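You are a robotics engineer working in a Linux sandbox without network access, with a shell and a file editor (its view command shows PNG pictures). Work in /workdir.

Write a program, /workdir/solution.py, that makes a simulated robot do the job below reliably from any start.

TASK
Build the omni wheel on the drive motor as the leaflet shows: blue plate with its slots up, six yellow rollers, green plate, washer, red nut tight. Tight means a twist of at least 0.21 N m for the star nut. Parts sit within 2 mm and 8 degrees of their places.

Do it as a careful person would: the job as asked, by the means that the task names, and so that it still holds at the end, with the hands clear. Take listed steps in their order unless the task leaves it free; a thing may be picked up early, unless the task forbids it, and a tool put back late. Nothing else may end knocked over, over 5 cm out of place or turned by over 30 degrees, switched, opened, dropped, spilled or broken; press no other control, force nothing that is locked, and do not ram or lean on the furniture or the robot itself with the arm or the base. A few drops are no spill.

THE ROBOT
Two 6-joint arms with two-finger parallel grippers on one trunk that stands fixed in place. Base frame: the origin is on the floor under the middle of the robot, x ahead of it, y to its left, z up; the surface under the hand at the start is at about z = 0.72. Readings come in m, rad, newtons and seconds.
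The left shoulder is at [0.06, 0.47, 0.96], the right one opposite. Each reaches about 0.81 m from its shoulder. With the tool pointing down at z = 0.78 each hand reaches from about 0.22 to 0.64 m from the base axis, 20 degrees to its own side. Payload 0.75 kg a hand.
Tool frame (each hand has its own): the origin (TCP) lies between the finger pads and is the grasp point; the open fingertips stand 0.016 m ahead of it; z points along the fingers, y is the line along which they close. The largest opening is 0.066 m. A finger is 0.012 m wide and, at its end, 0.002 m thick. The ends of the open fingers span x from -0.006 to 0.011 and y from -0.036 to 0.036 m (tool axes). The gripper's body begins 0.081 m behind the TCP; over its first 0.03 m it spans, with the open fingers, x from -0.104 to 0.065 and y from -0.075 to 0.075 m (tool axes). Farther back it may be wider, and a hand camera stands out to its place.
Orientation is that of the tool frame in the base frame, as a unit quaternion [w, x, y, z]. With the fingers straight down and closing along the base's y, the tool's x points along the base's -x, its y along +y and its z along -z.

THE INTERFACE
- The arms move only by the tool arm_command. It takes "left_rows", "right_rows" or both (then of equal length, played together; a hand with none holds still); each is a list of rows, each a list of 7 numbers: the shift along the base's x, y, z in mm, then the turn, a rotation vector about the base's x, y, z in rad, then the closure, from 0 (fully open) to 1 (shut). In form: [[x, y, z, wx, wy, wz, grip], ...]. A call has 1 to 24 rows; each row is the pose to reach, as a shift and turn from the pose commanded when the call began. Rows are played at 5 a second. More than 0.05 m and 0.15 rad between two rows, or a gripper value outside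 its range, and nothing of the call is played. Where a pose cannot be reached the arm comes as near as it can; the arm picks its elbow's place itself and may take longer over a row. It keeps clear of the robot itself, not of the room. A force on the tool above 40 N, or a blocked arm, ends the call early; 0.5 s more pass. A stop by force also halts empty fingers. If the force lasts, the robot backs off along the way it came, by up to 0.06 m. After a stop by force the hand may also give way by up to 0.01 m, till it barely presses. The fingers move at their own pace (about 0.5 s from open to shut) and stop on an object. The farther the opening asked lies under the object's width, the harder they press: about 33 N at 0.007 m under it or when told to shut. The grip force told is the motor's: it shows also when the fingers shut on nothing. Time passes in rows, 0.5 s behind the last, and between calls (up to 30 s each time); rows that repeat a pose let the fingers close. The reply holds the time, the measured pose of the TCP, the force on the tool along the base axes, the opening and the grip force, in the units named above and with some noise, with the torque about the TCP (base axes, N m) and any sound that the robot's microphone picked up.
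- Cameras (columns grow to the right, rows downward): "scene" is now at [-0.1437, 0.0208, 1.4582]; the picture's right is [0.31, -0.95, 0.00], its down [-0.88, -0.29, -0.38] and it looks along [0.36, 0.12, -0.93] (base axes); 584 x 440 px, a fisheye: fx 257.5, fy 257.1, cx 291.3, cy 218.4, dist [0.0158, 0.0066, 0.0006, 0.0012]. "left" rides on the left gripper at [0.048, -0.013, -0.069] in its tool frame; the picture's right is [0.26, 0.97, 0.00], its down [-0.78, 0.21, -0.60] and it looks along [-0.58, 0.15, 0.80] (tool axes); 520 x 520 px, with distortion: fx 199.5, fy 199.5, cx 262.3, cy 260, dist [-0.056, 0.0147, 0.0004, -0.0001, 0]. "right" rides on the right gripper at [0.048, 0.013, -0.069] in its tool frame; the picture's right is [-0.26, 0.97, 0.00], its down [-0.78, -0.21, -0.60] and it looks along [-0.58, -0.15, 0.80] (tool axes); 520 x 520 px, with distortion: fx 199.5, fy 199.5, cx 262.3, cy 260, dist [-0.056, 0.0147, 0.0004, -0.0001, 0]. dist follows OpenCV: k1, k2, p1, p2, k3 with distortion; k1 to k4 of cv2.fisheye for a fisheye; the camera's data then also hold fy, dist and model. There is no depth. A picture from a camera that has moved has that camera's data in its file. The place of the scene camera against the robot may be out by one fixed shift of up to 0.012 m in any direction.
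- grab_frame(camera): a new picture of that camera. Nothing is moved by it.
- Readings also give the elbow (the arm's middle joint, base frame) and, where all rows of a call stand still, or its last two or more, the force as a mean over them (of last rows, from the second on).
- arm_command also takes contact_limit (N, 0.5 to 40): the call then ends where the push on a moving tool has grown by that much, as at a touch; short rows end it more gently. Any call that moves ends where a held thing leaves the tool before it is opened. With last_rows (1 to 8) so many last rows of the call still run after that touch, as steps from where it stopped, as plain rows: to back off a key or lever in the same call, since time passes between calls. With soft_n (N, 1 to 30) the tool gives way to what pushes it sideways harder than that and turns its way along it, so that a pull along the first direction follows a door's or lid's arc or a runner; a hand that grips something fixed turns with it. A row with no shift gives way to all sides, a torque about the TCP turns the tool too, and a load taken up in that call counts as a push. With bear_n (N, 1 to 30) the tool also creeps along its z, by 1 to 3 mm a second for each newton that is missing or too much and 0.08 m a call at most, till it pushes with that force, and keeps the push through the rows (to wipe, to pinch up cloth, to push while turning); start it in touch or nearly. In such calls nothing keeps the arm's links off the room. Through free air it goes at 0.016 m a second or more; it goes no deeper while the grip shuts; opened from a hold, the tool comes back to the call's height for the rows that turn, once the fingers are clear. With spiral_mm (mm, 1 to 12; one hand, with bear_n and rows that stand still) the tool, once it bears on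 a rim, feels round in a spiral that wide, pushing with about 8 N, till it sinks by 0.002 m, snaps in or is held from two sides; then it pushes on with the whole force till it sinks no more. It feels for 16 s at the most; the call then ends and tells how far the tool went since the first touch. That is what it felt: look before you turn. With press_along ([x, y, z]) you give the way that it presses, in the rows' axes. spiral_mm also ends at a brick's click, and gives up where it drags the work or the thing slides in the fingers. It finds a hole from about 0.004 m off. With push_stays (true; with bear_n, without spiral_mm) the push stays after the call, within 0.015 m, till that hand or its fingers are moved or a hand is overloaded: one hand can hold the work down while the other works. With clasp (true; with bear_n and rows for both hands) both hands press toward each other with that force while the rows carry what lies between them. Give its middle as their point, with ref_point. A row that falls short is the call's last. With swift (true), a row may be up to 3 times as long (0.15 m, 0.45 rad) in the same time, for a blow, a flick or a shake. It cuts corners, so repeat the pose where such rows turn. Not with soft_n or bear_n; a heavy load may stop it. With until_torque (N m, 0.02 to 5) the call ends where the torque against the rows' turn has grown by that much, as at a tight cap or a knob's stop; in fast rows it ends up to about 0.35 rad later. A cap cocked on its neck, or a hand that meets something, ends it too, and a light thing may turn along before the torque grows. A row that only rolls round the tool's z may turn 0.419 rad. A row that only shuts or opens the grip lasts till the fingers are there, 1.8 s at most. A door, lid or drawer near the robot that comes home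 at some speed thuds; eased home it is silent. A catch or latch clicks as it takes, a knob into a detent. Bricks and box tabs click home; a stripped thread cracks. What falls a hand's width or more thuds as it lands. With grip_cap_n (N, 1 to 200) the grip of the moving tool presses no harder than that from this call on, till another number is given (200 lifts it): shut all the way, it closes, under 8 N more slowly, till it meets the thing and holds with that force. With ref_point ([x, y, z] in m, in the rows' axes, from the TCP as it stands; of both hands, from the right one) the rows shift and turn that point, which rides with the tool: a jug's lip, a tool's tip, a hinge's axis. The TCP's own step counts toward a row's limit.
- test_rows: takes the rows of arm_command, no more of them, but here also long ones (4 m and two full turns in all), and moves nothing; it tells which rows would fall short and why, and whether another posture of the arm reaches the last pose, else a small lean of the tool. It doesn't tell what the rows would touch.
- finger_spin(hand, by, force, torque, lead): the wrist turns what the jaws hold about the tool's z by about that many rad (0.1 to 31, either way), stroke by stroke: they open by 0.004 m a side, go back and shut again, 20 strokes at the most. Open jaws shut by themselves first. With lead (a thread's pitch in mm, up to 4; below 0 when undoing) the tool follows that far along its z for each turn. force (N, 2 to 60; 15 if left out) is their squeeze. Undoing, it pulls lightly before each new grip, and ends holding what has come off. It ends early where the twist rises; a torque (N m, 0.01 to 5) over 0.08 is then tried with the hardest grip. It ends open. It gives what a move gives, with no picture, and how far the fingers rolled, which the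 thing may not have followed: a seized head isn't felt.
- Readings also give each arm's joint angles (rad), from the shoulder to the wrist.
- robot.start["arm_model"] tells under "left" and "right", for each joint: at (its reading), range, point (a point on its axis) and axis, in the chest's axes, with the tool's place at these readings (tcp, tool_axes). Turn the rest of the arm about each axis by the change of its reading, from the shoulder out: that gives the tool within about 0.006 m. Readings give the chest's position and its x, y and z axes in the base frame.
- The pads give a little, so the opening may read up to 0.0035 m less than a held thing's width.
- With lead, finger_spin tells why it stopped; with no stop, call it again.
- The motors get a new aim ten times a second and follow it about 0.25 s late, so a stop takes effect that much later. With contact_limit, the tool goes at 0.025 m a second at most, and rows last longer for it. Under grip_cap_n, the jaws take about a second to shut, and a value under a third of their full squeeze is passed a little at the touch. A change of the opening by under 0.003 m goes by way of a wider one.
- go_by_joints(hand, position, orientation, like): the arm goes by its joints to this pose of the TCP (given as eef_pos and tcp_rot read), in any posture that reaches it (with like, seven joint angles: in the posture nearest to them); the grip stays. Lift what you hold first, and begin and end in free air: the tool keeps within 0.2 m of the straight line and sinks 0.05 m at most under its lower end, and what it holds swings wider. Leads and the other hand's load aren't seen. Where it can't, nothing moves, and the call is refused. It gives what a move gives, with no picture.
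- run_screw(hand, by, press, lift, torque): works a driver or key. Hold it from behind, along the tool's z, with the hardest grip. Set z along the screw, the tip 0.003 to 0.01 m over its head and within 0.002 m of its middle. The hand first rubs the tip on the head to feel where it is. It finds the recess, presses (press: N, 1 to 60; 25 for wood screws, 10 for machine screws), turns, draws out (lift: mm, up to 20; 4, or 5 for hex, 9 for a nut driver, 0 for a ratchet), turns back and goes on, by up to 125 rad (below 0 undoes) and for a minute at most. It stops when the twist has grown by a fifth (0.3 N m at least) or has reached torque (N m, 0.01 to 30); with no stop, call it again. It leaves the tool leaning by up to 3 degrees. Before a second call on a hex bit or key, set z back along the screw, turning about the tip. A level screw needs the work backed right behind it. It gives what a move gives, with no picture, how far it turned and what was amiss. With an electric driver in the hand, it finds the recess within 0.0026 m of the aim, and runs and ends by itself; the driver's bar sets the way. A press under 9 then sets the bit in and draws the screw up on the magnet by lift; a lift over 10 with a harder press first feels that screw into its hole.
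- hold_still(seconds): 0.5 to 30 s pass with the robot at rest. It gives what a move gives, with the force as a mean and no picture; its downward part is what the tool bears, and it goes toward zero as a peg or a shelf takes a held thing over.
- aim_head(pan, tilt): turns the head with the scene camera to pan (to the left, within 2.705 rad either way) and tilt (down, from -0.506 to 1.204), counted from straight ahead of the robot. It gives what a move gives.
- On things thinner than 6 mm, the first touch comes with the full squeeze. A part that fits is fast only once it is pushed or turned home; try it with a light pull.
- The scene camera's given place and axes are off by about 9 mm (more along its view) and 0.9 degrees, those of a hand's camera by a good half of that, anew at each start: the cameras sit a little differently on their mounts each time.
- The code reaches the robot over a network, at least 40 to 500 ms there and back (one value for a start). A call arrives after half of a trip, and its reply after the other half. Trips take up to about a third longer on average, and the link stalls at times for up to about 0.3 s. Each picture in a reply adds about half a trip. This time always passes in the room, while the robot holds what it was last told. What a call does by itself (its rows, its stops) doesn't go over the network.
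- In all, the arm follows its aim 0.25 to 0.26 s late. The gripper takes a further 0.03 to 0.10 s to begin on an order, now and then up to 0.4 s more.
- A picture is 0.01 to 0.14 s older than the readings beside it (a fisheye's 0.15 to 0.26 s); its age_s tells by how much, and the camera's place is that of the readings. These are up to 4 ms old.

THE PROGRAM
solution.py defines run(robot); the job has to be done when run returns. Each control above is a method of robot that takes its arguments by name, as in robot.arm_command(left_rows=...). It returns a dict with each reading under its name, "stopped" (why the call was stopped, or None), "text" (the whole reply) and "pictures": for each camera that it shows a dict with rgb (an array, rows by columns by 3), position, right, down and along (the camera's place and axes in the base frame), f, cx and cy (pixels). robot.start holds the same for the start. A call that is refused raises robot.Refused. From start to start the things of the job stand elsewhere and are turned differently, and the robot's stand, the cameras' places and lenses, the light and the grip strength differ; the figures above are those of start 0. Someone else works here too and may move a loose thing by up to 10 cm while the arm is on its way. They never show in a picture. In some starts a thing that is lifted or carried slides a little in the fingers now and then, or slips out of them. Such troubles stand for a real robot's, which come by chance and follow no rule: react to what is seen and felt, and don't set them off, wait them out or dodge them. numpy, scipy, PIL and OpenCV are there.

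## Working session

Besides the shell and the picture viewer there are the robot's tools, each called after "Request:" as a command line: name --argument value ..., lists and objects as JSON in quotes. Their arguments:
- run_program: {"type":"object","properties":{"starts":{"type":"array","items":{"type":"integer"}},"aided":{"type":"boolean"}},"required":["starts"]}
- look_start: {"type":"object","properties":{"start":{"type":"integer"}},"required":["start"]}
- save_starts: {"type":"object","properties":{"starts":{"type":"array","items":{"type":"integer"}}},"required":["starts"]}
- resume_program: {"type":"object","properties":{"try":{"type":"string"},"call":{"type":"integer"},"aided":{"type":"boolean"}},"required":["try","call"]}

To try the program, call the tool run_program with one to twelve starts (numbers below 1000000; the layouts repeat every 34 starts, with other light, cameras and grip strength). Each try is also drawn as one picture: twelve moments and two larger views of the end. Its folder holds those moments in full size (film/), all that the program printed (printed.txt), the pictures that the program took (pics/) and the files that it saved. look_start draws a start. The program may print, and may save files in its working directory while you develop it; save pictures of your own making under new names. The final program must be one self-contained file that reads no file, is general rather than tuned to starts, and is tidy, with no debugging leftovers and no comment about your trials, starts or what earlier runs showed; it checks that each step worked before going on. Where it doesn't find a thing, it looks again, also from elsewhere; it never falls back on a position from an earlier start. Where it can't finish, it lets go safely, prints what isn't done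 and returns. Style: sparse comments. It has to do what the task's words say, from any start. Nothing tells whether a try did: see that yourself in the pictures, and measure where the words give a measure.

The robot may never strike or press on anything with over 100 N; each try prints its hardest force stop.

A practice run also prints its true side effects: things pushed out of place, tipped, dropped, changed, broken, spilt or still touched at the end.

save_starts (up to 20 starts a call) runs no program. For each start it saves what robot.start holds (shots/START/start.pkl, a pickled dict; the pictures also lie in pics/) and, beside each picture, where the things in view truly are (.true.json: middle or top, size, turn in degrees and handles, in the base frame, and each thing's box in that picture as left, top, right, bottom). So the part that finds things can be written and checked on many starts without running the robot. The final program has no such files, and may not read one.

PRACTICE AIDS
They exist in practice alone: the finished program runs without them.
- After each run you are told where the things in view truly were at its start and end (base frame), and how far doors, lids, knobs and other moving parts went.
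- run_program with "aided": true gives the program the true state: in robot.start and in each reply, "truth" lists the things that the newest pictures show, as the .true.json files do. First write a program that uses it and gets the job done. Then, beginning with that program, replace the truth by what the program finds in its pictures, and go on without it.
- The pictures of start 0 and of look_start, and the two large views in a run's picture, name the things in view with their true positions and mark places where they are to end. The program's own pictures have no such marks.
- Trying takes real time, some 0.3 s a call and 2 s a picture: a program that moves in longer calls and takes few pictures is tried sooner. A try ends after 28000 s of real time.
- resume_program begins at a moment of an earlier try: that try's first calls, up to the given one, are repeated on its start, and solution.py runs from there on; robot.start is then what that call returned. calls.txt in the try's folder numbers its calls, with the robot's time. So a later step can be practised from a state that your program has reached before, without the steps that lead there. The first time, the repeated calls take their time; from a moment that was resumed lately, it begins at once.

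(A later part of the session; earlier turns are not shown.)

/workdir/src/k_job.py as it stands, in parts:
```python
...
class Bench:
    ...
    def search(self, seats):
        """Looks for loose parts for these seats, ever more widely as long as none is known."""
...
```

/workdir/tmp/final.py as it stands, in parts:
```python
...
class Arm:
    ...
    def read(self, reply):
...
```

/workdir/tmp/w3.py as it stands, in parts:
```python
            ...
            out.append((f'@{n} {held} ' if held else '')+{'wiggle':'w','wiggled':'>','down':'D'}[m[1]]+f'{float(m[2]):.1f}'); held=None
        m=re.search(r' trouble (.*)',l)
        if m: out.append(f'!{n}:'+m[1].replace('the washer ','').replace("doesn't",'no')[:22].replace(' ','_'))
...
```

Request:
run_program --starts '[155,156,147,2,9,73,24,30,151,22]' --aided true

```text
start 155: the program ran to its end; ended at 757 s after 437 calls; force stops 0; side effects: none; picture: runs/033_start155/film.png
truly, at the start (base frame, m): slotted plate middle [0.503, -0.211, 0.742], turned -88.0 degrees; wheel roller middle [0.372, 0.096, 0.73], turned -154.0 degrees; wheel roller middle [0.451, -0.023, 0.73], turned 9.0 degrees; wheel roller middle [0.392, -0.007, 0.73], turned 104.0 degrees; wheel roller middle [0.494, 0.304, 0.73], turned -85.0 degrees; wheel roller middle [0.424, -0.01, 0.73], turned -171.0 degrees; cover plate middle [0.639, -0.195, 0.728], turned -123.0 degrees; thick washer middle [0.491, -0.295, 0.741], turned -98.0 degrees; star nut middle [0.677, -0.33, 0.732], turned 162.0 degrees; plate holder middle [0.499, -0.24, 0.731], turned -98.0 degrees; roller holder middle [0.453, 0.12, 0.726], turned -89.0 degrees; wheel leaflet middle [0.631, 0.194, 0.853], turned -93.0 degrees
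truly, at the end (base frame, m): slotted plate middle [0.55, -0.085, 0.805], turned -90.0 degrees; wheel roller middle [0.591, -0.098, 0.739], turned 169.0 degrees; wheel roller middle [0.451, -0.023, 0.73], turned 9.0 degrees; cover plate middle [0.55, -0.085, 0.818], turned -150.0 degrees; thick washer middle [0.55, -0.086, 0.828], turned -131.0 degrees; star nut middle [0.677, -0.33, 0.732], turned 162.0 degrees; folded orange t-shirt middle [0.3, 0.813, 0.772], turned -90.0 degrees; folded orange t-shirt middle [0.3, 0.808, 0.751], turned -89.0 degrees; plate holder middle [0.5, -0.238, 0.731], turned -97.0 degrees; folded orange t-shirt middle [0.3, 0.813, 0.73], turned -91.0 degrees
real 1451 sim 757 calls 437 troubles 7

start 156: the program ran to its end; ended at 663 s after 404 calls; force stops 0; side effects: none; picture: runs/033_start156/film.png
truly, at the start (base frame, m): slotted plate middle [0.418, -0.165, 0.742], turned -73.0 degrees; wheel roller middle [0.426, 0.122, 0.73], turned 32.0 degrees; wheel roller middle [0.426, 0.241, 0.74], turned -126.0 degrees; wheel roller middle [0.416, 0.053, 0.73], turned -13.0 degrees; wheel roller middle [0.313, 0.146, 0.731], turned 120.0 degrees; wheel roller middle [0.464, -0.102, 0.73], turned 174.0 degrees; wheel roller middle [0.338, 0.085, 0.73], turned -61.0 degrees; cover plate middle [0.56, -0.184, 0.728], turned 122.0 degrees; thick washer middle [0.428, -0.25, 0.741], turned -83.0 degrees; star nut middle [0.364, -0.038, 0.732], turned 66.0 degrees; plate holder middle [0.422, -0.195, 0.731], turned -83.0 degrees; roller holder middle [0.404, 0.239, 0.726], turned -85.0 degrees; wheel leaflet middle [0.578, 0.308, 0.853], turned -93.0 degrees
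truly, at the end (base frame, m): slotted plate middle [0.5, 0.015, 0.805], turned 30.0 degrees; wheel roller middle [0.426, 0.122, 0.73], turned 32.0 degrees; wheel roller middle [0.426, 0.241, 0.74], turned -126.0 degrees; wheel roller middle [0.416, 0.053, 0.73], turned -13.0 degrees; wheel roller middle [0.313, 0.146, 0.731], turned 120.0 degrees; wheel roller middle [0.464, -0.103, 0.73], turned 174.0 degrees; wheel roller middle [0.338, 0.085, 0.73], turned -61.0 degrees; cover plate middle [0.5, 0.016, 0.818], turned 150.0 degrees; thick washer middle [0.5, 0.015, 0.828], turned -124.0 degrees; star nut middle [0.364, -0.038, 0.732], turned 66.0 degrees; roller holder middle [0.404, 0.239, 0.726], turned -85.0 degrees; wheel leaflet middle [0.578, 0.308, 0.853], turned -93.0 degrees; plate holder middle [0.42, -0.198, 0.731], turned -82.0 degrees
real 1172 sim 663 calls 404 troubles 5

start 147: the program ran to its end; ended at 690 s after 413 calls; force stops 0; side effects: none; picture: runs/033_start147/film.png
truly, at the start (base frame, m): slotted plate middle [0.372, -0.16, 0.742], turned -81.0 degrees; wheel roller middle [0.538, -0.1, 0.73], turned 24.0 degrees; wheel roller middle [0.371, -0.085, 0.731], turned 120.0 degrees; wheel roller middle [0.4, 0.093, 0.73], turned 33.0 degrees; wheel roller middle [0.34, 0.352, 0.73], turned -81.0 degrees; wheel roller middle [0.599, -0.047, 0.73], turned -60.0 degrees; wheel roller middle [0.313, 0.018, 0.731], turned 3.0 degrees; cover plate middle [0.542, -0.242, 0.728], turned 171.0 degrees; thick washer middle [0.37, -0.245, 0.741], turned -91.0 degrees; star nut middle [0.299, -0.043, 0.732], turned -118.0 degrees; roller holder middle [0.315, 0.17, 0.726], turned -89.0 degrees; wheel leaflet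 middle [0.539, 0.253, 0.853], turned -92.0 degrees; plate holder middle [0.371, -0.19, 0.731], turned -91.0 degrees
truly, at the end (base frame, m): slotted plate middle [0.45, -0.035, 0.805], turned -144.0 degrees; wheel roller middle [0.538, -0.1, 0.73], turned 24.0 degrees; wheel roller middle [0.371, -0.085, 0.731], turned 120.0 degrees; wheel roller middle [0.34, 0.352, 0.73], turned -81.0 degrees; wheel roller middle [0.599, -0.047, 0.73], turned -60.0 degrees; wheel roller middle [0.313, 0.018, 0.731], turned 3.0 degrees; cover plate middle [0.45, -0.035, 0.818], turned -145.0 degrees; thick washer middle [0.449, -0.035, 0.828], turned -67.0 degrees; star nut middle [0.299, -0.043, 0.732], turned -118.0 degrees; wheel leaflet middle [0.539, 0.253, 0.853], turned -92.0 degrees; roller holder middle [0.315, 0.17, 0.726], turned -89.0 degrees; plate holder middle [0.371, -0.19, 0.731], turned -92.0 degrees
real 1277 sim 690 calls 413 troubles 6

start 2: the program ran to its end; ended at 652 s after 401 calls; force stops 0; side effects: none; picture: runs/033_start2/film.png
truly, at the start (base frame, m): slotted plate middle [0.347, -0.093, 0.742], turned -73.0 degrees; wheel roller middle [0.364, 0.006, 0.73], turned -43.0 degrees; wheel roller middle [0.3, 0.033, 0.73], turned 82.0 degrees; wheel roller middle [0.295, 0.124, 0.73], turned -109.0 degrees; wheel roller middle [0.359, 0.087, 0.73], turned 155.0 degrees; wheel roller middle [0.557, -0.065, 0.73], turned 2.0 degrees; cover plate middle [0.478, -0.158, 0.728], turned -73.0 degrees; thick washer middle [0.356, -0.177, 0.741], turned -83.0 degrees; star nut middle [0.608, -0.035, 0.732], turned -98.0 degrees; plate holder middle [0.35, -0.123, 0.731], turned -83.0 degrees; roller holder middle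 [0.355, 0.25, 0.726], turned -90.0 degrees; wheel leaflet middle [0.541, 0.355, 0.853], turned -90.0 degrees
truly, at the end (base frame, m): slotted plate middle [0.45, 0.065, 0.805], turned -150.0 degrees; wheel roller middle [0.364, 0.006, 0.73], turned -43.0 degrees; wheel roller middle [0.3, 0.033, 0.73], turned 82.0 degrees; wheel roller middle [0.547, -0.019, 0.73], turned 22.0 degrees; wheel roller middle [0.295, 0.124, 0.73], turned -109.0 degrees; wheel roller middle [0.359, 0.087, 0.73], turned 155.0 degrees; wheel roller middle [0.557, -0.065, 0.73], turned 2.0 degrees; cover plate middle [0.45, 0.065, 0.818], turned -91.0 degrees; thick washer middle [0.45, 0.065, 0.828], turned -49.0 degrees; star nut middle [0.608, -0.035, 0.732], turned -98.0 degrees; wheel leaflet middle [0.541, 0.355, 0.853], turned -90.0 degrees; roller holder middle [0.355, 0.25, 0.726], turned -90.0 degrees; plate holder middle [0.35, -0.123, 0.731], turned -83.0 degrees
real 1291 sim 652 calls 401 troubles 5

start 9: the program ran to its end; ended at 746 s after 434 calls; force stops 0; side effects: none; picture: runs/033_start9/film.png
truly, at the start (base frame, m): slotted plate middle [0.433, 0.01, 0.742], turned -76.0 degrees; wheel roller middle [0.277, 0.455, 0.73], turned 71.0 degrees; wheel roller middle [0.349, -0.031, 0.73], turned 81.0 degrees; wheel roller middle [0.397, 0.507, 0.73], turned -25.0 degrees; wheel roller middle [0.29, 0.174, 0.73], turned 99.0 degrees; wheel roller middle [0.362, 0.166, 0.73], turned -169.0 degrees; wheel roller middle [0.544, 0.16, 0.73], turned 56.0 degrees; cover plate middle [0.554, -0.115, 0.728], turned 85.0 degrees; thick washer middle [0.439, -0.074, 0.741], turned -86.0 degrees; star nut middle [0.325, 0.1, 0.732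], turned 18.0 degrees; plate holder middle [0.435, -0.02, 0.731], turned -86.0 degrees; roller holder middle [0.355, 0.35, 0.726], turned -90.0 degrees
truly, at the end (base frame, m): slotted plate middle [0.45, 0.165, 0.805], turned 30.0 degrees; wheel roller middle [0.277, 0.455, 0.73], turned 71.0 degrees; wheel roller middle [0.349, -0.031, 0.73], turned 81.0 degrees; wheel roller middle [0.29, 0.174, 0.73], turned 99.0 degrees; wheel roller middle [0.362, 0.166, 0.73], turned -169.0 degrees; wheel roller middle [0.544, 0.16, 0.73], turned 56.0 degrees; cover plate middle [0.45, 0.165, 0.818], turned 150.0 degrees; thick washer middle [0.45, 0.165, 0.828], turned -42.0 degrees; star nut middle [0.325, 0.1, 0.732], turned 18.0 degrees; roller holder middle [0.355, 0.35, 0.726], turned -90.0 degrees; wheel leaflet middle [0.539, 0.446, 0.853], turned -92.0 degrees
real 1325 sim 746 calls 434 troubles 5

start 73: the program ran to its end; ended at 757 s after 440 calls; force stops 0; side effects: none; picture: runs/033_start73/film.png
truly, at the start (base frame, m): slotted plate middle [0.426, -0.153, 0.742], turned -101.0 degrees; wheel roller middle [0.419, -0.011, 0.73], turned -112.0 degrees; wheel roller middle [0.352, 0.008, 0.73], turned 110.0 degrees; wheel roller middle [0.382, 0.328, 0.73], turned -121.0 degrees; wheel roller middle [0.321, 0.193, 0.73], turned 63.0 degrees; wheel roller middle [0.353, 0.069, 0.73], turned -79.0 degrees; wheel roller middle [0.405, 0.044, 0.73], turned 77.0 degrees; cover plate middle [0.597, -0.193, 0.728], turned 73.0 degrees; thick washer middle [0.395, -0.232, 0.741], turned -111.0 degrees; star nut middle [0.602, -0.02, 0.732], turned -172.0 degrees; roller holder middle [0.405, 0.2, 0.726], turned -90.0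 degrees; plate holder middle [0.415, -0.18, 0.731], turned -111.0 degrees; wheel leaflet middle [0.591, 0.308, 0.853], turned -89.0 degrees
truly, at the end (base frame, m): slotted plate middle [0.5, 0.015, 0.805], turned -150.0 degrees; wheel roller middle [0.419, -0.011, 0.73], turned -112.0 degrees; wheel roller middle [0.352, 0.008, 0.73], turned 110.0 degrees; wheel roller middle [0.382, 0.328, 0.73], turned -121.0 degrees; wheel roller middle [0.321, 0.193, 0.73], turned 63.0 degrees; wheel roller middle [0.353, 0.069, 0.73], turned -79.0 degrees; wheel roller middle [0.405, 0.044, 0.73], turned 77.0 degrees; cover plate middle [0.5, 0.015, 0.818], turned 90.0 degrees; thick washer middle [0.5, 0.015, 0.828], turned 20.0 degrees; star nut middle [0.602, -0.02, 0.732], turned -172.0 degrees; wheel leaflet middle [0.591, 0.308, 0.853], turned -89.0 degrees; roller holder middle [0.405, 0.2, 0.726], turned -90.0 degrees; plate holder middle [0.415, -0.18, 0.731], turned -111.0 degrees
real 1362 sim 757 calls 440 troubles 6

start 24: the program ran to its end; ended at 881 s after 453 calls; force stops 0; side effects: none; picture: runs/033_start24/film.png
truly, at the start (base frame, m): slotted plate middle [0.444, -0.048, 0.742], turned -92.0 degrees; wheel roller middle [0.361, 0.416, 0.73], turned -40.0 degrees; wheel roller middle [0.378, 0.062, 0.73], turned -121.0 degrees; wheel roller middle [0.336, -0.038, 0.73], turned -166.0 degrees; wheel roller middle [0.41, 0.135, 0.73], turned 143.0 degrees; wheel roller middle [0.444, 0.37, 0.73], turned 168.0 degrees; wheel roller middle [0.34, -0.178, 0.73], turned 103.0 degrees; cover plate middle [0.597, -0.118, 0.728], turned 179.0 degrees; thick washer middle [0.427, -0.131, 0.741], turned -102.0 degrees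; star nut middle [0.605, -0.225, 0.732], turned 49.0 degrees; roller holder middle [0.405, 0.25, 0.726], turned -90.0 degrees; plate holder middle [0.438, -0.078, 0.731], turned -102.0 degrees; wheel leaflet middle [0.585, 0.343, 0.853], turned -90.0 degrees
truly, at the end (base frame, m): slotted plate middle [0.5, 0.065, 0.805], turned -90.0 degrees; wheel roller middle [0.361, 0.416, 0.73], turned -40.0 degrees; wheel roller middle [0.444, 0.37, 0.73], turned 168.0 degrees; wheel roller middle [0.34, -0.178, 0.73], turned 103.0 degrees; cover plate middle [0.5, 0.065, 0.818], turned -150.0 degrees; thick washer middle [0.18, -0.015, 0.058], turned 175.0 degrees; star nut middle [0.605, -0.225, 0.732], turned 49.0 degrees; wheel leaflet middle [0.585, 0.343, 0.853], turned -90.0 degrees; roller holder middle [0.405, 0.25, 0.726], turned -90.0 degrees
<run_path>.Hopeless: no washer is to be seen
real 1491 sim 881 calls 453 troubles 9

start 30: the program ran to its end; ended at 641 s after 393 calls; force stops 0; side effects: none; picture: runs/033_start30/film.png
truly, at the start (base frame, m): slotted plate middle [0.42, -0.031, 0.742], turned -97.0 degrees; wheel roller middle [0.347, 0.51, 0.73], turned -61.0 degrees; wheel roller middle [0.333, 0.193, 0.73], turned -40.0 degrees; wheel roller middle [0.293, 0.041, 0.73], turned -171.0 degrees; wheel roller middle [0.553, 0.135, 0.73], turned 37.0 degrees; wheel roller middle [0.296, 0.137, 0.73], turned 155.0 degrees; wheel roller middle [0.474, 0.06, 0.73], turned -23.0 degrees; cover plate middle [0.593, -0.003, 0.728], turned 51.0 degrees; thick washer middle [0.396, -0.113, 0.741], turned -107.0 degrees; star nut middle [0.58, -0.128, 0.732], turned -144.0 degrees; plate holder middle [0.412, -0.06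, 0.731], turned -107.0 degrees; roller holder middle [0.355, 0.35, 0.726], turned -90.0 degrees
truly, at the end (base frame, m): slotted plate middle [0.45, 0.165, 0.805], turned -146.0 degrees; wheel roller middle [0.347, 0.51, 0.73], turned -61.0 degrees; wheel roller middle [0.333, 0.193, 0.73], turned -40.0 degrees; wheel roller middle [0.293, 0.041, 0.73], turned -171.0 degrees; wheel roller middle [0.296, 0.137, 0.73], turned 155.0 degrees; wheel roller middle [0.474, 0.06, 0.73], turned -23.0 degrees; cover plate middle [0.45, 0.165, 0.818], turned 150.0 degrees; thick washer middle [0.45, 0.165, 0.828], turned -128.0 degrees; star nut middle [0.58, -0.128, 0.732], turned -144.0 degrees; roller holder middle [0.355, 0.35, 0.726], turned -90.0 degrees; wheel leaflet middle [0.535, 0.454, 0.853], turned -90.0 degrees
real 1181 sim 641 calls 393 troubles 3

start 151: the program ran to its end; ended at 752 s after 435 calls; force stops 0; side effects: none; picture: runs/033_start151/film.png
truly, at the start (base frame, m): slotted plate middle [0.37, -0.295, 0.742], turned -53.0 degrees; wheel roller middle [0.304, -0.132, 0.73], turned 176.0 degrees; wheel roller middle [0.349, 0.172, 0.73], turned -88.0 degrees; wheel roller middle [0.275, 0.136, 0.73], turned -141.0 degrees; wheel roller middle [0.319, -0.191, 0.73], turned -71.0 degrees; wheel roller middle [0.341, -0.184, 0.73], turned -87.0 degrees; wheel roller middle [0.274, 0.087, 0.73], turned 88.0 degrees; cover plate middle [0.593, -0.243, 0.728], turned 61.0 degrees; thick washer middle [0.409, -0.37, 0.741], turned -63.0 degrees; star nut middle [0.523, -0.417, 0.732], turned 83.0 degrees; wheel leaflet middle [0.522, 0.147, 0.853], turned -92.0 degrees; roller holder middle [0.355, 0.05, 0.726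], turned -90.0 degrees; plate holder middle [0.383, -0.321, 0.731], turned -63.0 degrees
truly, at the end (base frame, m): slotted plate middle [0.45, -0.135, 0.805], turned 90.0 degrees; wheel roller middle [0.304, -0.132, 0.73], turned 176.0 degrees; wheel roller middle [0.275, 0.136, 0.73], turned -141.0 degrees; wheel roller middle [0.319, -0.191, 0.73], turned -71.0 degrees; wheel roller middle [0.341, -0.184, 0.73], turned -87.0 degrees; wheel roller middle [0.274, 0.087, 0.73], turned 88.0 degrees; cover plate middle [0.45, -0.135, 0.818], turned 150.0 degrees; star nut middle [0.523, -0.417, 0.732], turned 83.0 degrees; plate holder middle [0.383, -0.321, 0.731], turned -63.0 degrees; folded orange t-shirt middle [0.2, 0.763, 0.772], turned -90.0 degrees; folded orange t-shirt middle [0.2, 0.758, 0.751], turned -89.0 degrees; folded orange t-shirt middle [0.2, 0.763, 0.73], turned -91.0 degrees
real 1506 sim 752 calls 435 troubles 6

start 22: the program ran to its end; ended at 821 s after 473 calls; force stops 0; side effects: none; picture: runs/033_start22/film.png
truly, at the start (base frame, m): slotted plate middle [0.378, -0.104, 0.742], turned -74.0 degrees; wheel roller middle [0.304, 0.411, 0.73], turned -128.0 degrees; wheel roller middle [0.342, 0.095, 0.73], turned -69.0 degrees; wheel roller middle [0.403, 0.141, 0.73], turned 48.0 degrees; wheel roller middle [0.28, 0.066, 0.73], turned 102.0 degrees; wheel roller middle [0.29, 0.246, 0.73], turned 143.0 degrees; wheel roller middle [0.421, 0.193, 0.73], turned 93.0 degrees; cover plate middle [0.527, -0.063, 0.728], turned -58.0 degrees; thick washer middle [0.386, -0.189, 0.741], turned -84.0 degrees; star nut middle [0.357, 0.019, 0.732], turned 0.0 degrees; plate holder middle [0.381,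 -0.134, 0.731], turned -84.0 degrees; roller holder middle [0.355, 0.25, 0.726], turned -90.0 degrees; wheel leaflet middle [0.546, 0.353, 0.853], turned -91.0 degrees
truly, at the end (base frame, m): slotted plate middle [0.45, 0.065, 0.805], turned -150.0 degrees; wheel roller middle [0.304, 0.411, 0.73], turned -128.0 degrees; wheel roller middle [0.342, 0.095, 0.73], turned -69.0 degrees; wheel roller middle [0.403, 0.141, 0.73], turned 48.0 degrees; wheel roller middle [0.28, 0.066, 0.73], turned 102.0 degrees; wheel roller middle [0.29, 0.246, 0.73], turned 143.0 degrees; wheel roller middle [0.421, 0.193, 0.73], turned 93.0 degrees; cover plate middle [0.45, 0.065, 0.818], turned -31.0 degrees; thick washer middle [0.45, 0.064, 0.828], turned 75.0 degrees; star nut middle [0.357, 0.019, 0.732], turned 0.0 degrees; wheel leaflet middle [0.546, 0.353, 0.853], turned -91.0 degrees; roller holder middle [0.355, 0.25, 0.726], turned -90.0 degrees
real 1408 sim 821 calls 473 troubles 9
```

```bash
cd /workdir; python3 - <<'E'
s=open('tmp/w3.py').read()
s=s.replace("        m=re.search(r' trouble","        m=re.search(r'fit#(\\d+) washer pic \\d+ share ([\\d.]+)',l)\n        if m and out and re.search(r'(D-?[\\d.]+|s[\\d.]+)$',out[-1]) and int(n)==last+1: out.append(f'#{m[1]}s{m[2]}')\n        if ' down ' in l: last=int(n)\n        m=re.search(r' trouble")
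open('tmp/w3.py','w').write(s)
E
python3 tmp/w3.py 033
```

```text
== 033_start147
   |r0 @123 rel[-0.1,-0.9,-1.0]t0/2 D2.9 #67s0.90 sits[0.8,0.3,-0.7] |r0 !139:the_grip_on_failed |l10
   164 4 0: @181 rel[0.8,-0.2,0.9]t1/2 w17.1 >9.5 D6.5 #82s1.00 sits[0.8,0.0,1.2] |r0 !212:the_grip_on_failed |l10
   237 5 0: @254 rel[0.5,-0.5,1.5]t1/2 w17.1 >9.6 D2.0 #101s0.94 sits[0.2,-0.4,1.3] |r0 !286:the_grip_on_failed |l10
   305 4 1: @322 rel[0.8,-0.2,0.9]t0/0 D7.5 #119s0.91 sits[0.4,0.8,0.9] |r0 !341:the_grip_on_failed |l10 !367:the_grip_on_failed |r10
   385 5 1: @393 rel[0.3,-0.1,0.8]t1/1 D17.2 !394:no_go_down @406 rel[0.0,-0.4,0.1]t1/11 D3.5 #141s1.00 sits[-0.4,-0.2,-0.0]
== 033_start151
   |r9 @125 rel[0.2,-0.4,-0.1]t1/4 D2.3 #71s0.88 sits[1.1,-1.2,1.5] |r9 !153:the_grip_on_failed |r0
   179 4 0: @192 rel[0.9,0.6,-2.6]t0/2 D3.0 #94s0.96 sits[-0.1,-0.7,-2.1] |r9 !208:the_grip_on_failed |r0
   221 5 0: @231 rel[0.0,-0.3,-0.6]t0/1 w16.8 >8.2 D4.6 #105s0.81 sits[0.6,-0.6,1.2] |r9
   259 4 1: @277 rel[0.3,-0.8,0.1]t0/2 D14.5 !278:no_go_down @293 rel[0.6,-0.4,-1.3]t0/4 D1.8 #129s0.92 sits[1.1,0.3,-0.8] |r9
   313 5 1: @329 rel[0.5,1.7,1.0]t0/0 w14.5 >9.0 D9.0 !331:no_go_down !336:has_turned_in_the_fing @351 rel[0.5,-0.7,-0.5]t1/8 D2.4 #154s0.83 sits[0.1,0.2,-0.9] |r9
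   378 4 1: @387 rel[0.8,0.4,0.3]t0/4 D5.3 #169s0.96 sits[-0.3,-1.0,-2.5] |r9
   404 5 1: @413 rel[0.2,-0.7,-0.4]t1/1 w14.2 >10.6 D10.6 #180s0.56 #181s0.86 !415:has_turned_in_the_fing @425 rel[-0.3,-0.9,2.0]t0/7 w18.7 >10.5 D3.2 #187s0.81 sits[0.5,0.4,-0.0]
== 033_start155
   |r10 @106 rel[-0.9,-0.6,0.6]t1/4 w16.7 >17.2 D17.2 !108:no_go_down @119 rel[0.2,-0.8,1.1]t0/10 w17.0 >14.3 D4.6 #61s0.28 #62s1.00 sits[-0.2,0.0,0.0] |r10 !155:the_grip_on_failed |r11
   168 4 0: @179 rel[-0.3,0.0,1.6]t1/3 D2.3 #77s1.00 sits[-1.4,0.0,-0.3] |r10 !195:the_grip_on_failed |r11
   208 5 0: @216 rel[-1.1,-0.3,0.9]t2/3 w17.4 >16.6 D16.6 !218:no_go_down @232 rel[-1.0,-0.3,-0.2]t1/19 D3.8 #92s0.99 sits[0.0,-0.3,0.3] |r10
   249 4 1: @259 rel[0.0,-1.3,1.1]t0/1 D5.0 #101s0.92 sits[-0.6,0.2,-0.4] |r10
   283 5 1: @293 rel[-0.6,-0.1,1.6]t1/2 D14.2 !294:no_go_down !298:has_turned_in_the_fing @309 rel[0.8,-1.7,5.8]t30/37 D1.1 !313:has_to_be_gripped_anew |r10 @337 rel[0.9,-1.2,3.3]t0/0 D0.4 !341:has_to_be_gripped_anew |r10 @370 rel[-0.5,0.1,1.0]t0/1 D1.6 #139s0.96 sits[0.1,-0.4,0.2] |r10
   389 4 1: @413 rel[-0.2,0.1,1.1]t1/1 D16.4 !414:no_go_down @427 rel[-0.7,-0.3,2.2]t1/13 w18.2 >8.5 D2.9 #159s0.93 sits[0.2,-0.7,0.5]
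== 033_start156
   |l10
   163 4 0: @172 rel[2.6,-0.2,0.4]t1/1 D3.6 #72s0.87 sits[0.4,0.2,0.2] |l10 !188:the_grip_on_failed |r11 !204:the_grip_on_failed |l11
   225 5 0: @233 rel[1.7,-0.1,-0.3]t1/1 w15.7 >8.9 D2.1 #87s1.00 sits[0.6,1.3,1.0] |l10
   252 4 1: @261 rel[1.7,-1.3,1.0]t0/1 D18.3 !262:no_go_down @287 rel[1.6,0.0,1.6]t0/3 D1.9 #104s0.91 sits[-0.0,0.6,1.5] |l10
   304 5 1: @319 rel[1.5,-0.3,1.9]t0/3 D2.9 #115s0.92 sits[1.1,-0.4,0.9] |l10
   336 4 1: @345 rel[1.8,0.2,2.5]t0/1 D19.2 !346:no_go_down @357 rel[2.1,-0.4,1.5]t0/2 D3.4 #128s0.91 sits[-0.3,0.3,0.3] |l10
   374 5 1: @382 rel[1.5,-0.9,1.6]t0/1 w16.8 >10.0 D10.0 #137s0.53 #138s0.87 !384:has_turned_in_the_fing @396 rel[1.4,0.2,1.8]t1/2 D3.3 #143s1.00 sits[0.2,-0.1,0.5]
== 033_start2
   |l9
   147 4 0: @165 rel[-0.2,-0.5,-0.1]t1/1 w18.1 >14.0 D5.5 #85s0.91 sits[0.6,-0.1,0.2] |l0 !187:the_grip_on_failed |l9
   200 5 0: @215 rel[0.9,-1.2,2.9]t1/2 w19.5 >11.5 D3.7 #103s0.92 sits[0.7,-0.5,1.1] |l0
   246 4 1: @256 rel[-0.2,-0.5,0.6]t0/33 w13.1 >4.2 D4.2 #117s0.54 #118s1.00 sits[0.4,-0.0,0.9] |l0
   279 5 1: @289 rel[1.7,-0.9,3.2]t1/2 w13.9 >11.5 D11.5 #129s0.28 #130s0.91 !291:has_turned_in_the_fing @302 rel[-0.4,-0.1,0.9]t0/4 D3.3 #135s1.00 sits[0.6,0.4,0.5] |l0 !323:the_grip_on_failed |l9
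   336 4 1: @345 rel[-0.3,-0.9,1.4]t0/2 D4.0 #149s0.83 sits[-1.1,-0.8,-0.6] |l9
   368 5 1: @376 rel[0.2,-1.8,1.2]t0/4 w13.9 >12.9 w12.7 >5.1 D5.1 #162s0.28 #163s0.86 !380:has_turned_in_the_fing @393 rel[0.2,-0.9,-2.1]t1/11 D2.4 #168s0.82 sits[0.2,-0.1,0.4]
== 033_start22
   |l0 !148:the_grip_on_failed |l9 !169:the_grip_on_failed |r11 !184:the_grip_on_failed |l10
   203 4 0: @222 rel[0.6,-0.3,-0.8]t0/1 D3.2 #86s0.94 sits[-0.3,0.3,-0.3] |l0 !258:the_grip_on_failed |l9 !272:the_grip_on_failed |r11
   287 5 0: @302 rel[0.9,0.2,-1.3]t0/1 w17.5 >16.4 D16.4 !304:no_go_down @317 rel[0.8,0.5,-1.4]t1/11 D6.3 #110s0.99 sits[0.8,-0.1,0.6] |l0 !335:the_grip_on_failed |l9
   349 4 1: @357 rel[0.7,0.4,1.0]t1/2 D4.1 #124s0.78 #125s0.71 sits[-0.6,-0.5,-0.8] |l0 !373:the_grip_on_failed |l9
   400 5 1: @423 rel[-0.6,0.2,0.9]t0/3 w12.1 >11.0 D11.0 #149s0.19 #150s0.81 !425:has_turned_in_the_fing @436 rel[-2.0,-0.1,2.3]t30/32 D0.7 !440:has_to_be_gripped_anew |l10 @466 rel[0.3,-0.1,0.2]t0/10 D2.1 #169s0.73 #170s0.68 sits[-0.6,-0.7,-0.4]
== 033_start24
   |r11 @114 rel[-0.6,-1.1,-1.1]t0/2 w15.6 >5.9 D4.1 #63s0.23 #64s0.99 sits[-0.4,-0.5,-0.2] |l0
   143 4 0: @167 rel[0.9,-1.3,-4.1]t1/3 D4.2 #82s0.87 sits[1.4,-1.0,-0.8] |l0
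   185 5 0: @195 rel[4.1,-1.7,1.8]t0/2 D3.0 #91s0.83 sits[2.3,0.1,1.4] sits[1.3,0.0,-1.4] |l0
   218 4 1: @229 rel[2.8,-2.2,1.4]t0/6 w12.2 >8.5 D8.5 #110s0.44 #111s0.54 !231:has_turned_in_the_fing sits[-2.2,-2.2,10.4] |l10 !275:is_no_longer_where_it_ sits[-0.9,-10.4,0.5] |l0 !285:is_no_longer_where_it_ sits[-3.8,-5.8,7.7] |l11 !294:is_no_longer_where_it_ |l11 !304:is_no_longer_where_it_ sits[-1.6,-6.9,5.1] |l9 !321:the_grip_on_failed sits[-2.6,-6.2,7.7] |r11 !327:is_no_longer_where_it_ |r11 !337:is_no_longer_where_it_ |l10 !389:is_no_longer_where_it_
== 033_start30
   |l11 @148 rel[-1.0,0.0,-0.8]t0/1 D2.5 #86s0.99 sits[-0.2,-0.3,-0.1] |l9
   168 4 0: @177 rel[0.0,-0.7,0.2]t1/2 D4.5 #97s0.88 sits[0.4,0.0,-0.5] |l9
   205 5 0: @214 rel[0.0,-1.0,0.3]t0/3 w15.9 >10.9 D4.3 #112s0.86 sits[0.8,-1.3,0.0] |l9
   233 4 1: @248 rel[-0.1,-0.5,-0.2]t0/1 D4.5 #123s0.82 sits[0.4,0.6,-1.5] |l9
   276 5 1: @285 rel[-0.4,-1.6,1.6]t0/1 D3.4 #138s0.66 #139s0.93 !286:has_turned_in_the_fing @300 rel[-1.0,0.0,1.0]t1/10 D3.1 #144s1.00 sits[-0.3,0.1,-0.3] |l9
   319 4 1: @328 rel[0.7,-1.1,1.7]t1/3 D4.6 #157s0.75 #158s0.85 sits[-0.7,-0.3,-0.9] |l9
   355 5 1: @363 rel[-0.4,0.1,0.0]t0/3 D13.5 !364:no_go_down @384 rel[-0.1,0.8,1.0]t1/4 w17.0 >9.7 D2.7 #183s0.99 sits[0.3,-0.2,-0.7]
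== 033_start73
   |l10
   145 4 0: @162 rel[1.5,0.1,0.0]t0/3 w18.7 >13.8 D13.8 !164:no_go_down @183 rel[1.5,-0.1,1.9]t1/4 D3.6 #77s0.82 sits[-0.2,0.6,0.9] |l10 !202:the_grip_on_failed |r11
   221 5 0: STOP  the held thing left the  !222:stopped_in_row_1_(righ sits[-4.1,-0.4,4.3] |r11 @253 rel[1.0,-1.1,-0.7]t0/2 D3.5 #97s1.00 sits[-0.0,0.4,0.3] |l10
   283 4 1: @300 rel[1.9,-0.4,-1.6]t0/1 D4.4 #112s0.94 sits[0.9,-0.0,0.2] |l10
   318 5 1: @326 rel[1.8,-0.4,-0.1]t0/2 w14.5 >5.1 D5.1 !328:no_go_down !332:can't_be_made_out_in_t !335:can't_be_made_out_in_t @345 rel[0.0,-1.6,1.0]t1/56 D0.3 !349:has_to_be_gripped_anew |l0 @386 rel[1.5,-0.4,0.3]t0/2 w16.9 >12.0 D4.4 #141s0.96 sits[1.4,0.0,0.7] |l10
   415 4 1: @432 rel[1.2,0.4,0.9]t1/0 D3.1 #155s0.93 sits[0.2,0.7,0.5]
== 033_start9
   |l11 @175 rel[-0.8,0.1,-1.6]t0/2 w15.0 >6.1 D3.0 #94s1.00 sits[-0.5,-0.1,0.1] |l9 !195:the_grip_on_failed |l0 !200:is_no_longer_where_it_ |l10
   218 4 0: @227 rel[-0.1,0.2,-0.2]t1/3 w17.3 >10.2 D2.6 #112s0.90 sits[0.0,-0.7,-0.3] |l9 !249:the_grip_on_failed |l0
   272 5 0: @288 rel[0.1,1.0,0.1]t0/2 D3.6 #134s0.85 sits[1.0,0.6,0.7] |l9
   306 4 1: @316 rel[0.1,0.1,-2.3]t0/2 D10.7 #146s0.38 #147s0.86 !317:has_turned_in_the_fing @328 rel[0.2,0.6,-2.1]t0/1 D4.1 #154s0.77 #155s0.70 sits[-1.3,-0.4,-0.6] |l9
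   358 5 1: @366 rel[0.7,1.0,0.4]t0/3 D2.6 #171s0.81 sits[0.2,1.3,1.4] |l9 !396:the_grip_on_failed |l0
   418 4 1: @426 rel[0.2,1.1,1.5]t0/2 D2.9 #188s0.83 sits[0.2,0.1,1.1]
```

```bash
cd /workdir && cp -r src src_034 && python3 dev/final.py && wc solution.py && ls
```

```text
once: ['run']
undefined: set()
long: [] lines 2431
  2431  14632 115330 solution.py
__pycache__
dev
pics
runs
shots
solution.py
src
src_019
src_020
src_022
src_023
src_027
src_029
src_030
src_031
src_034
start0
tmp
```

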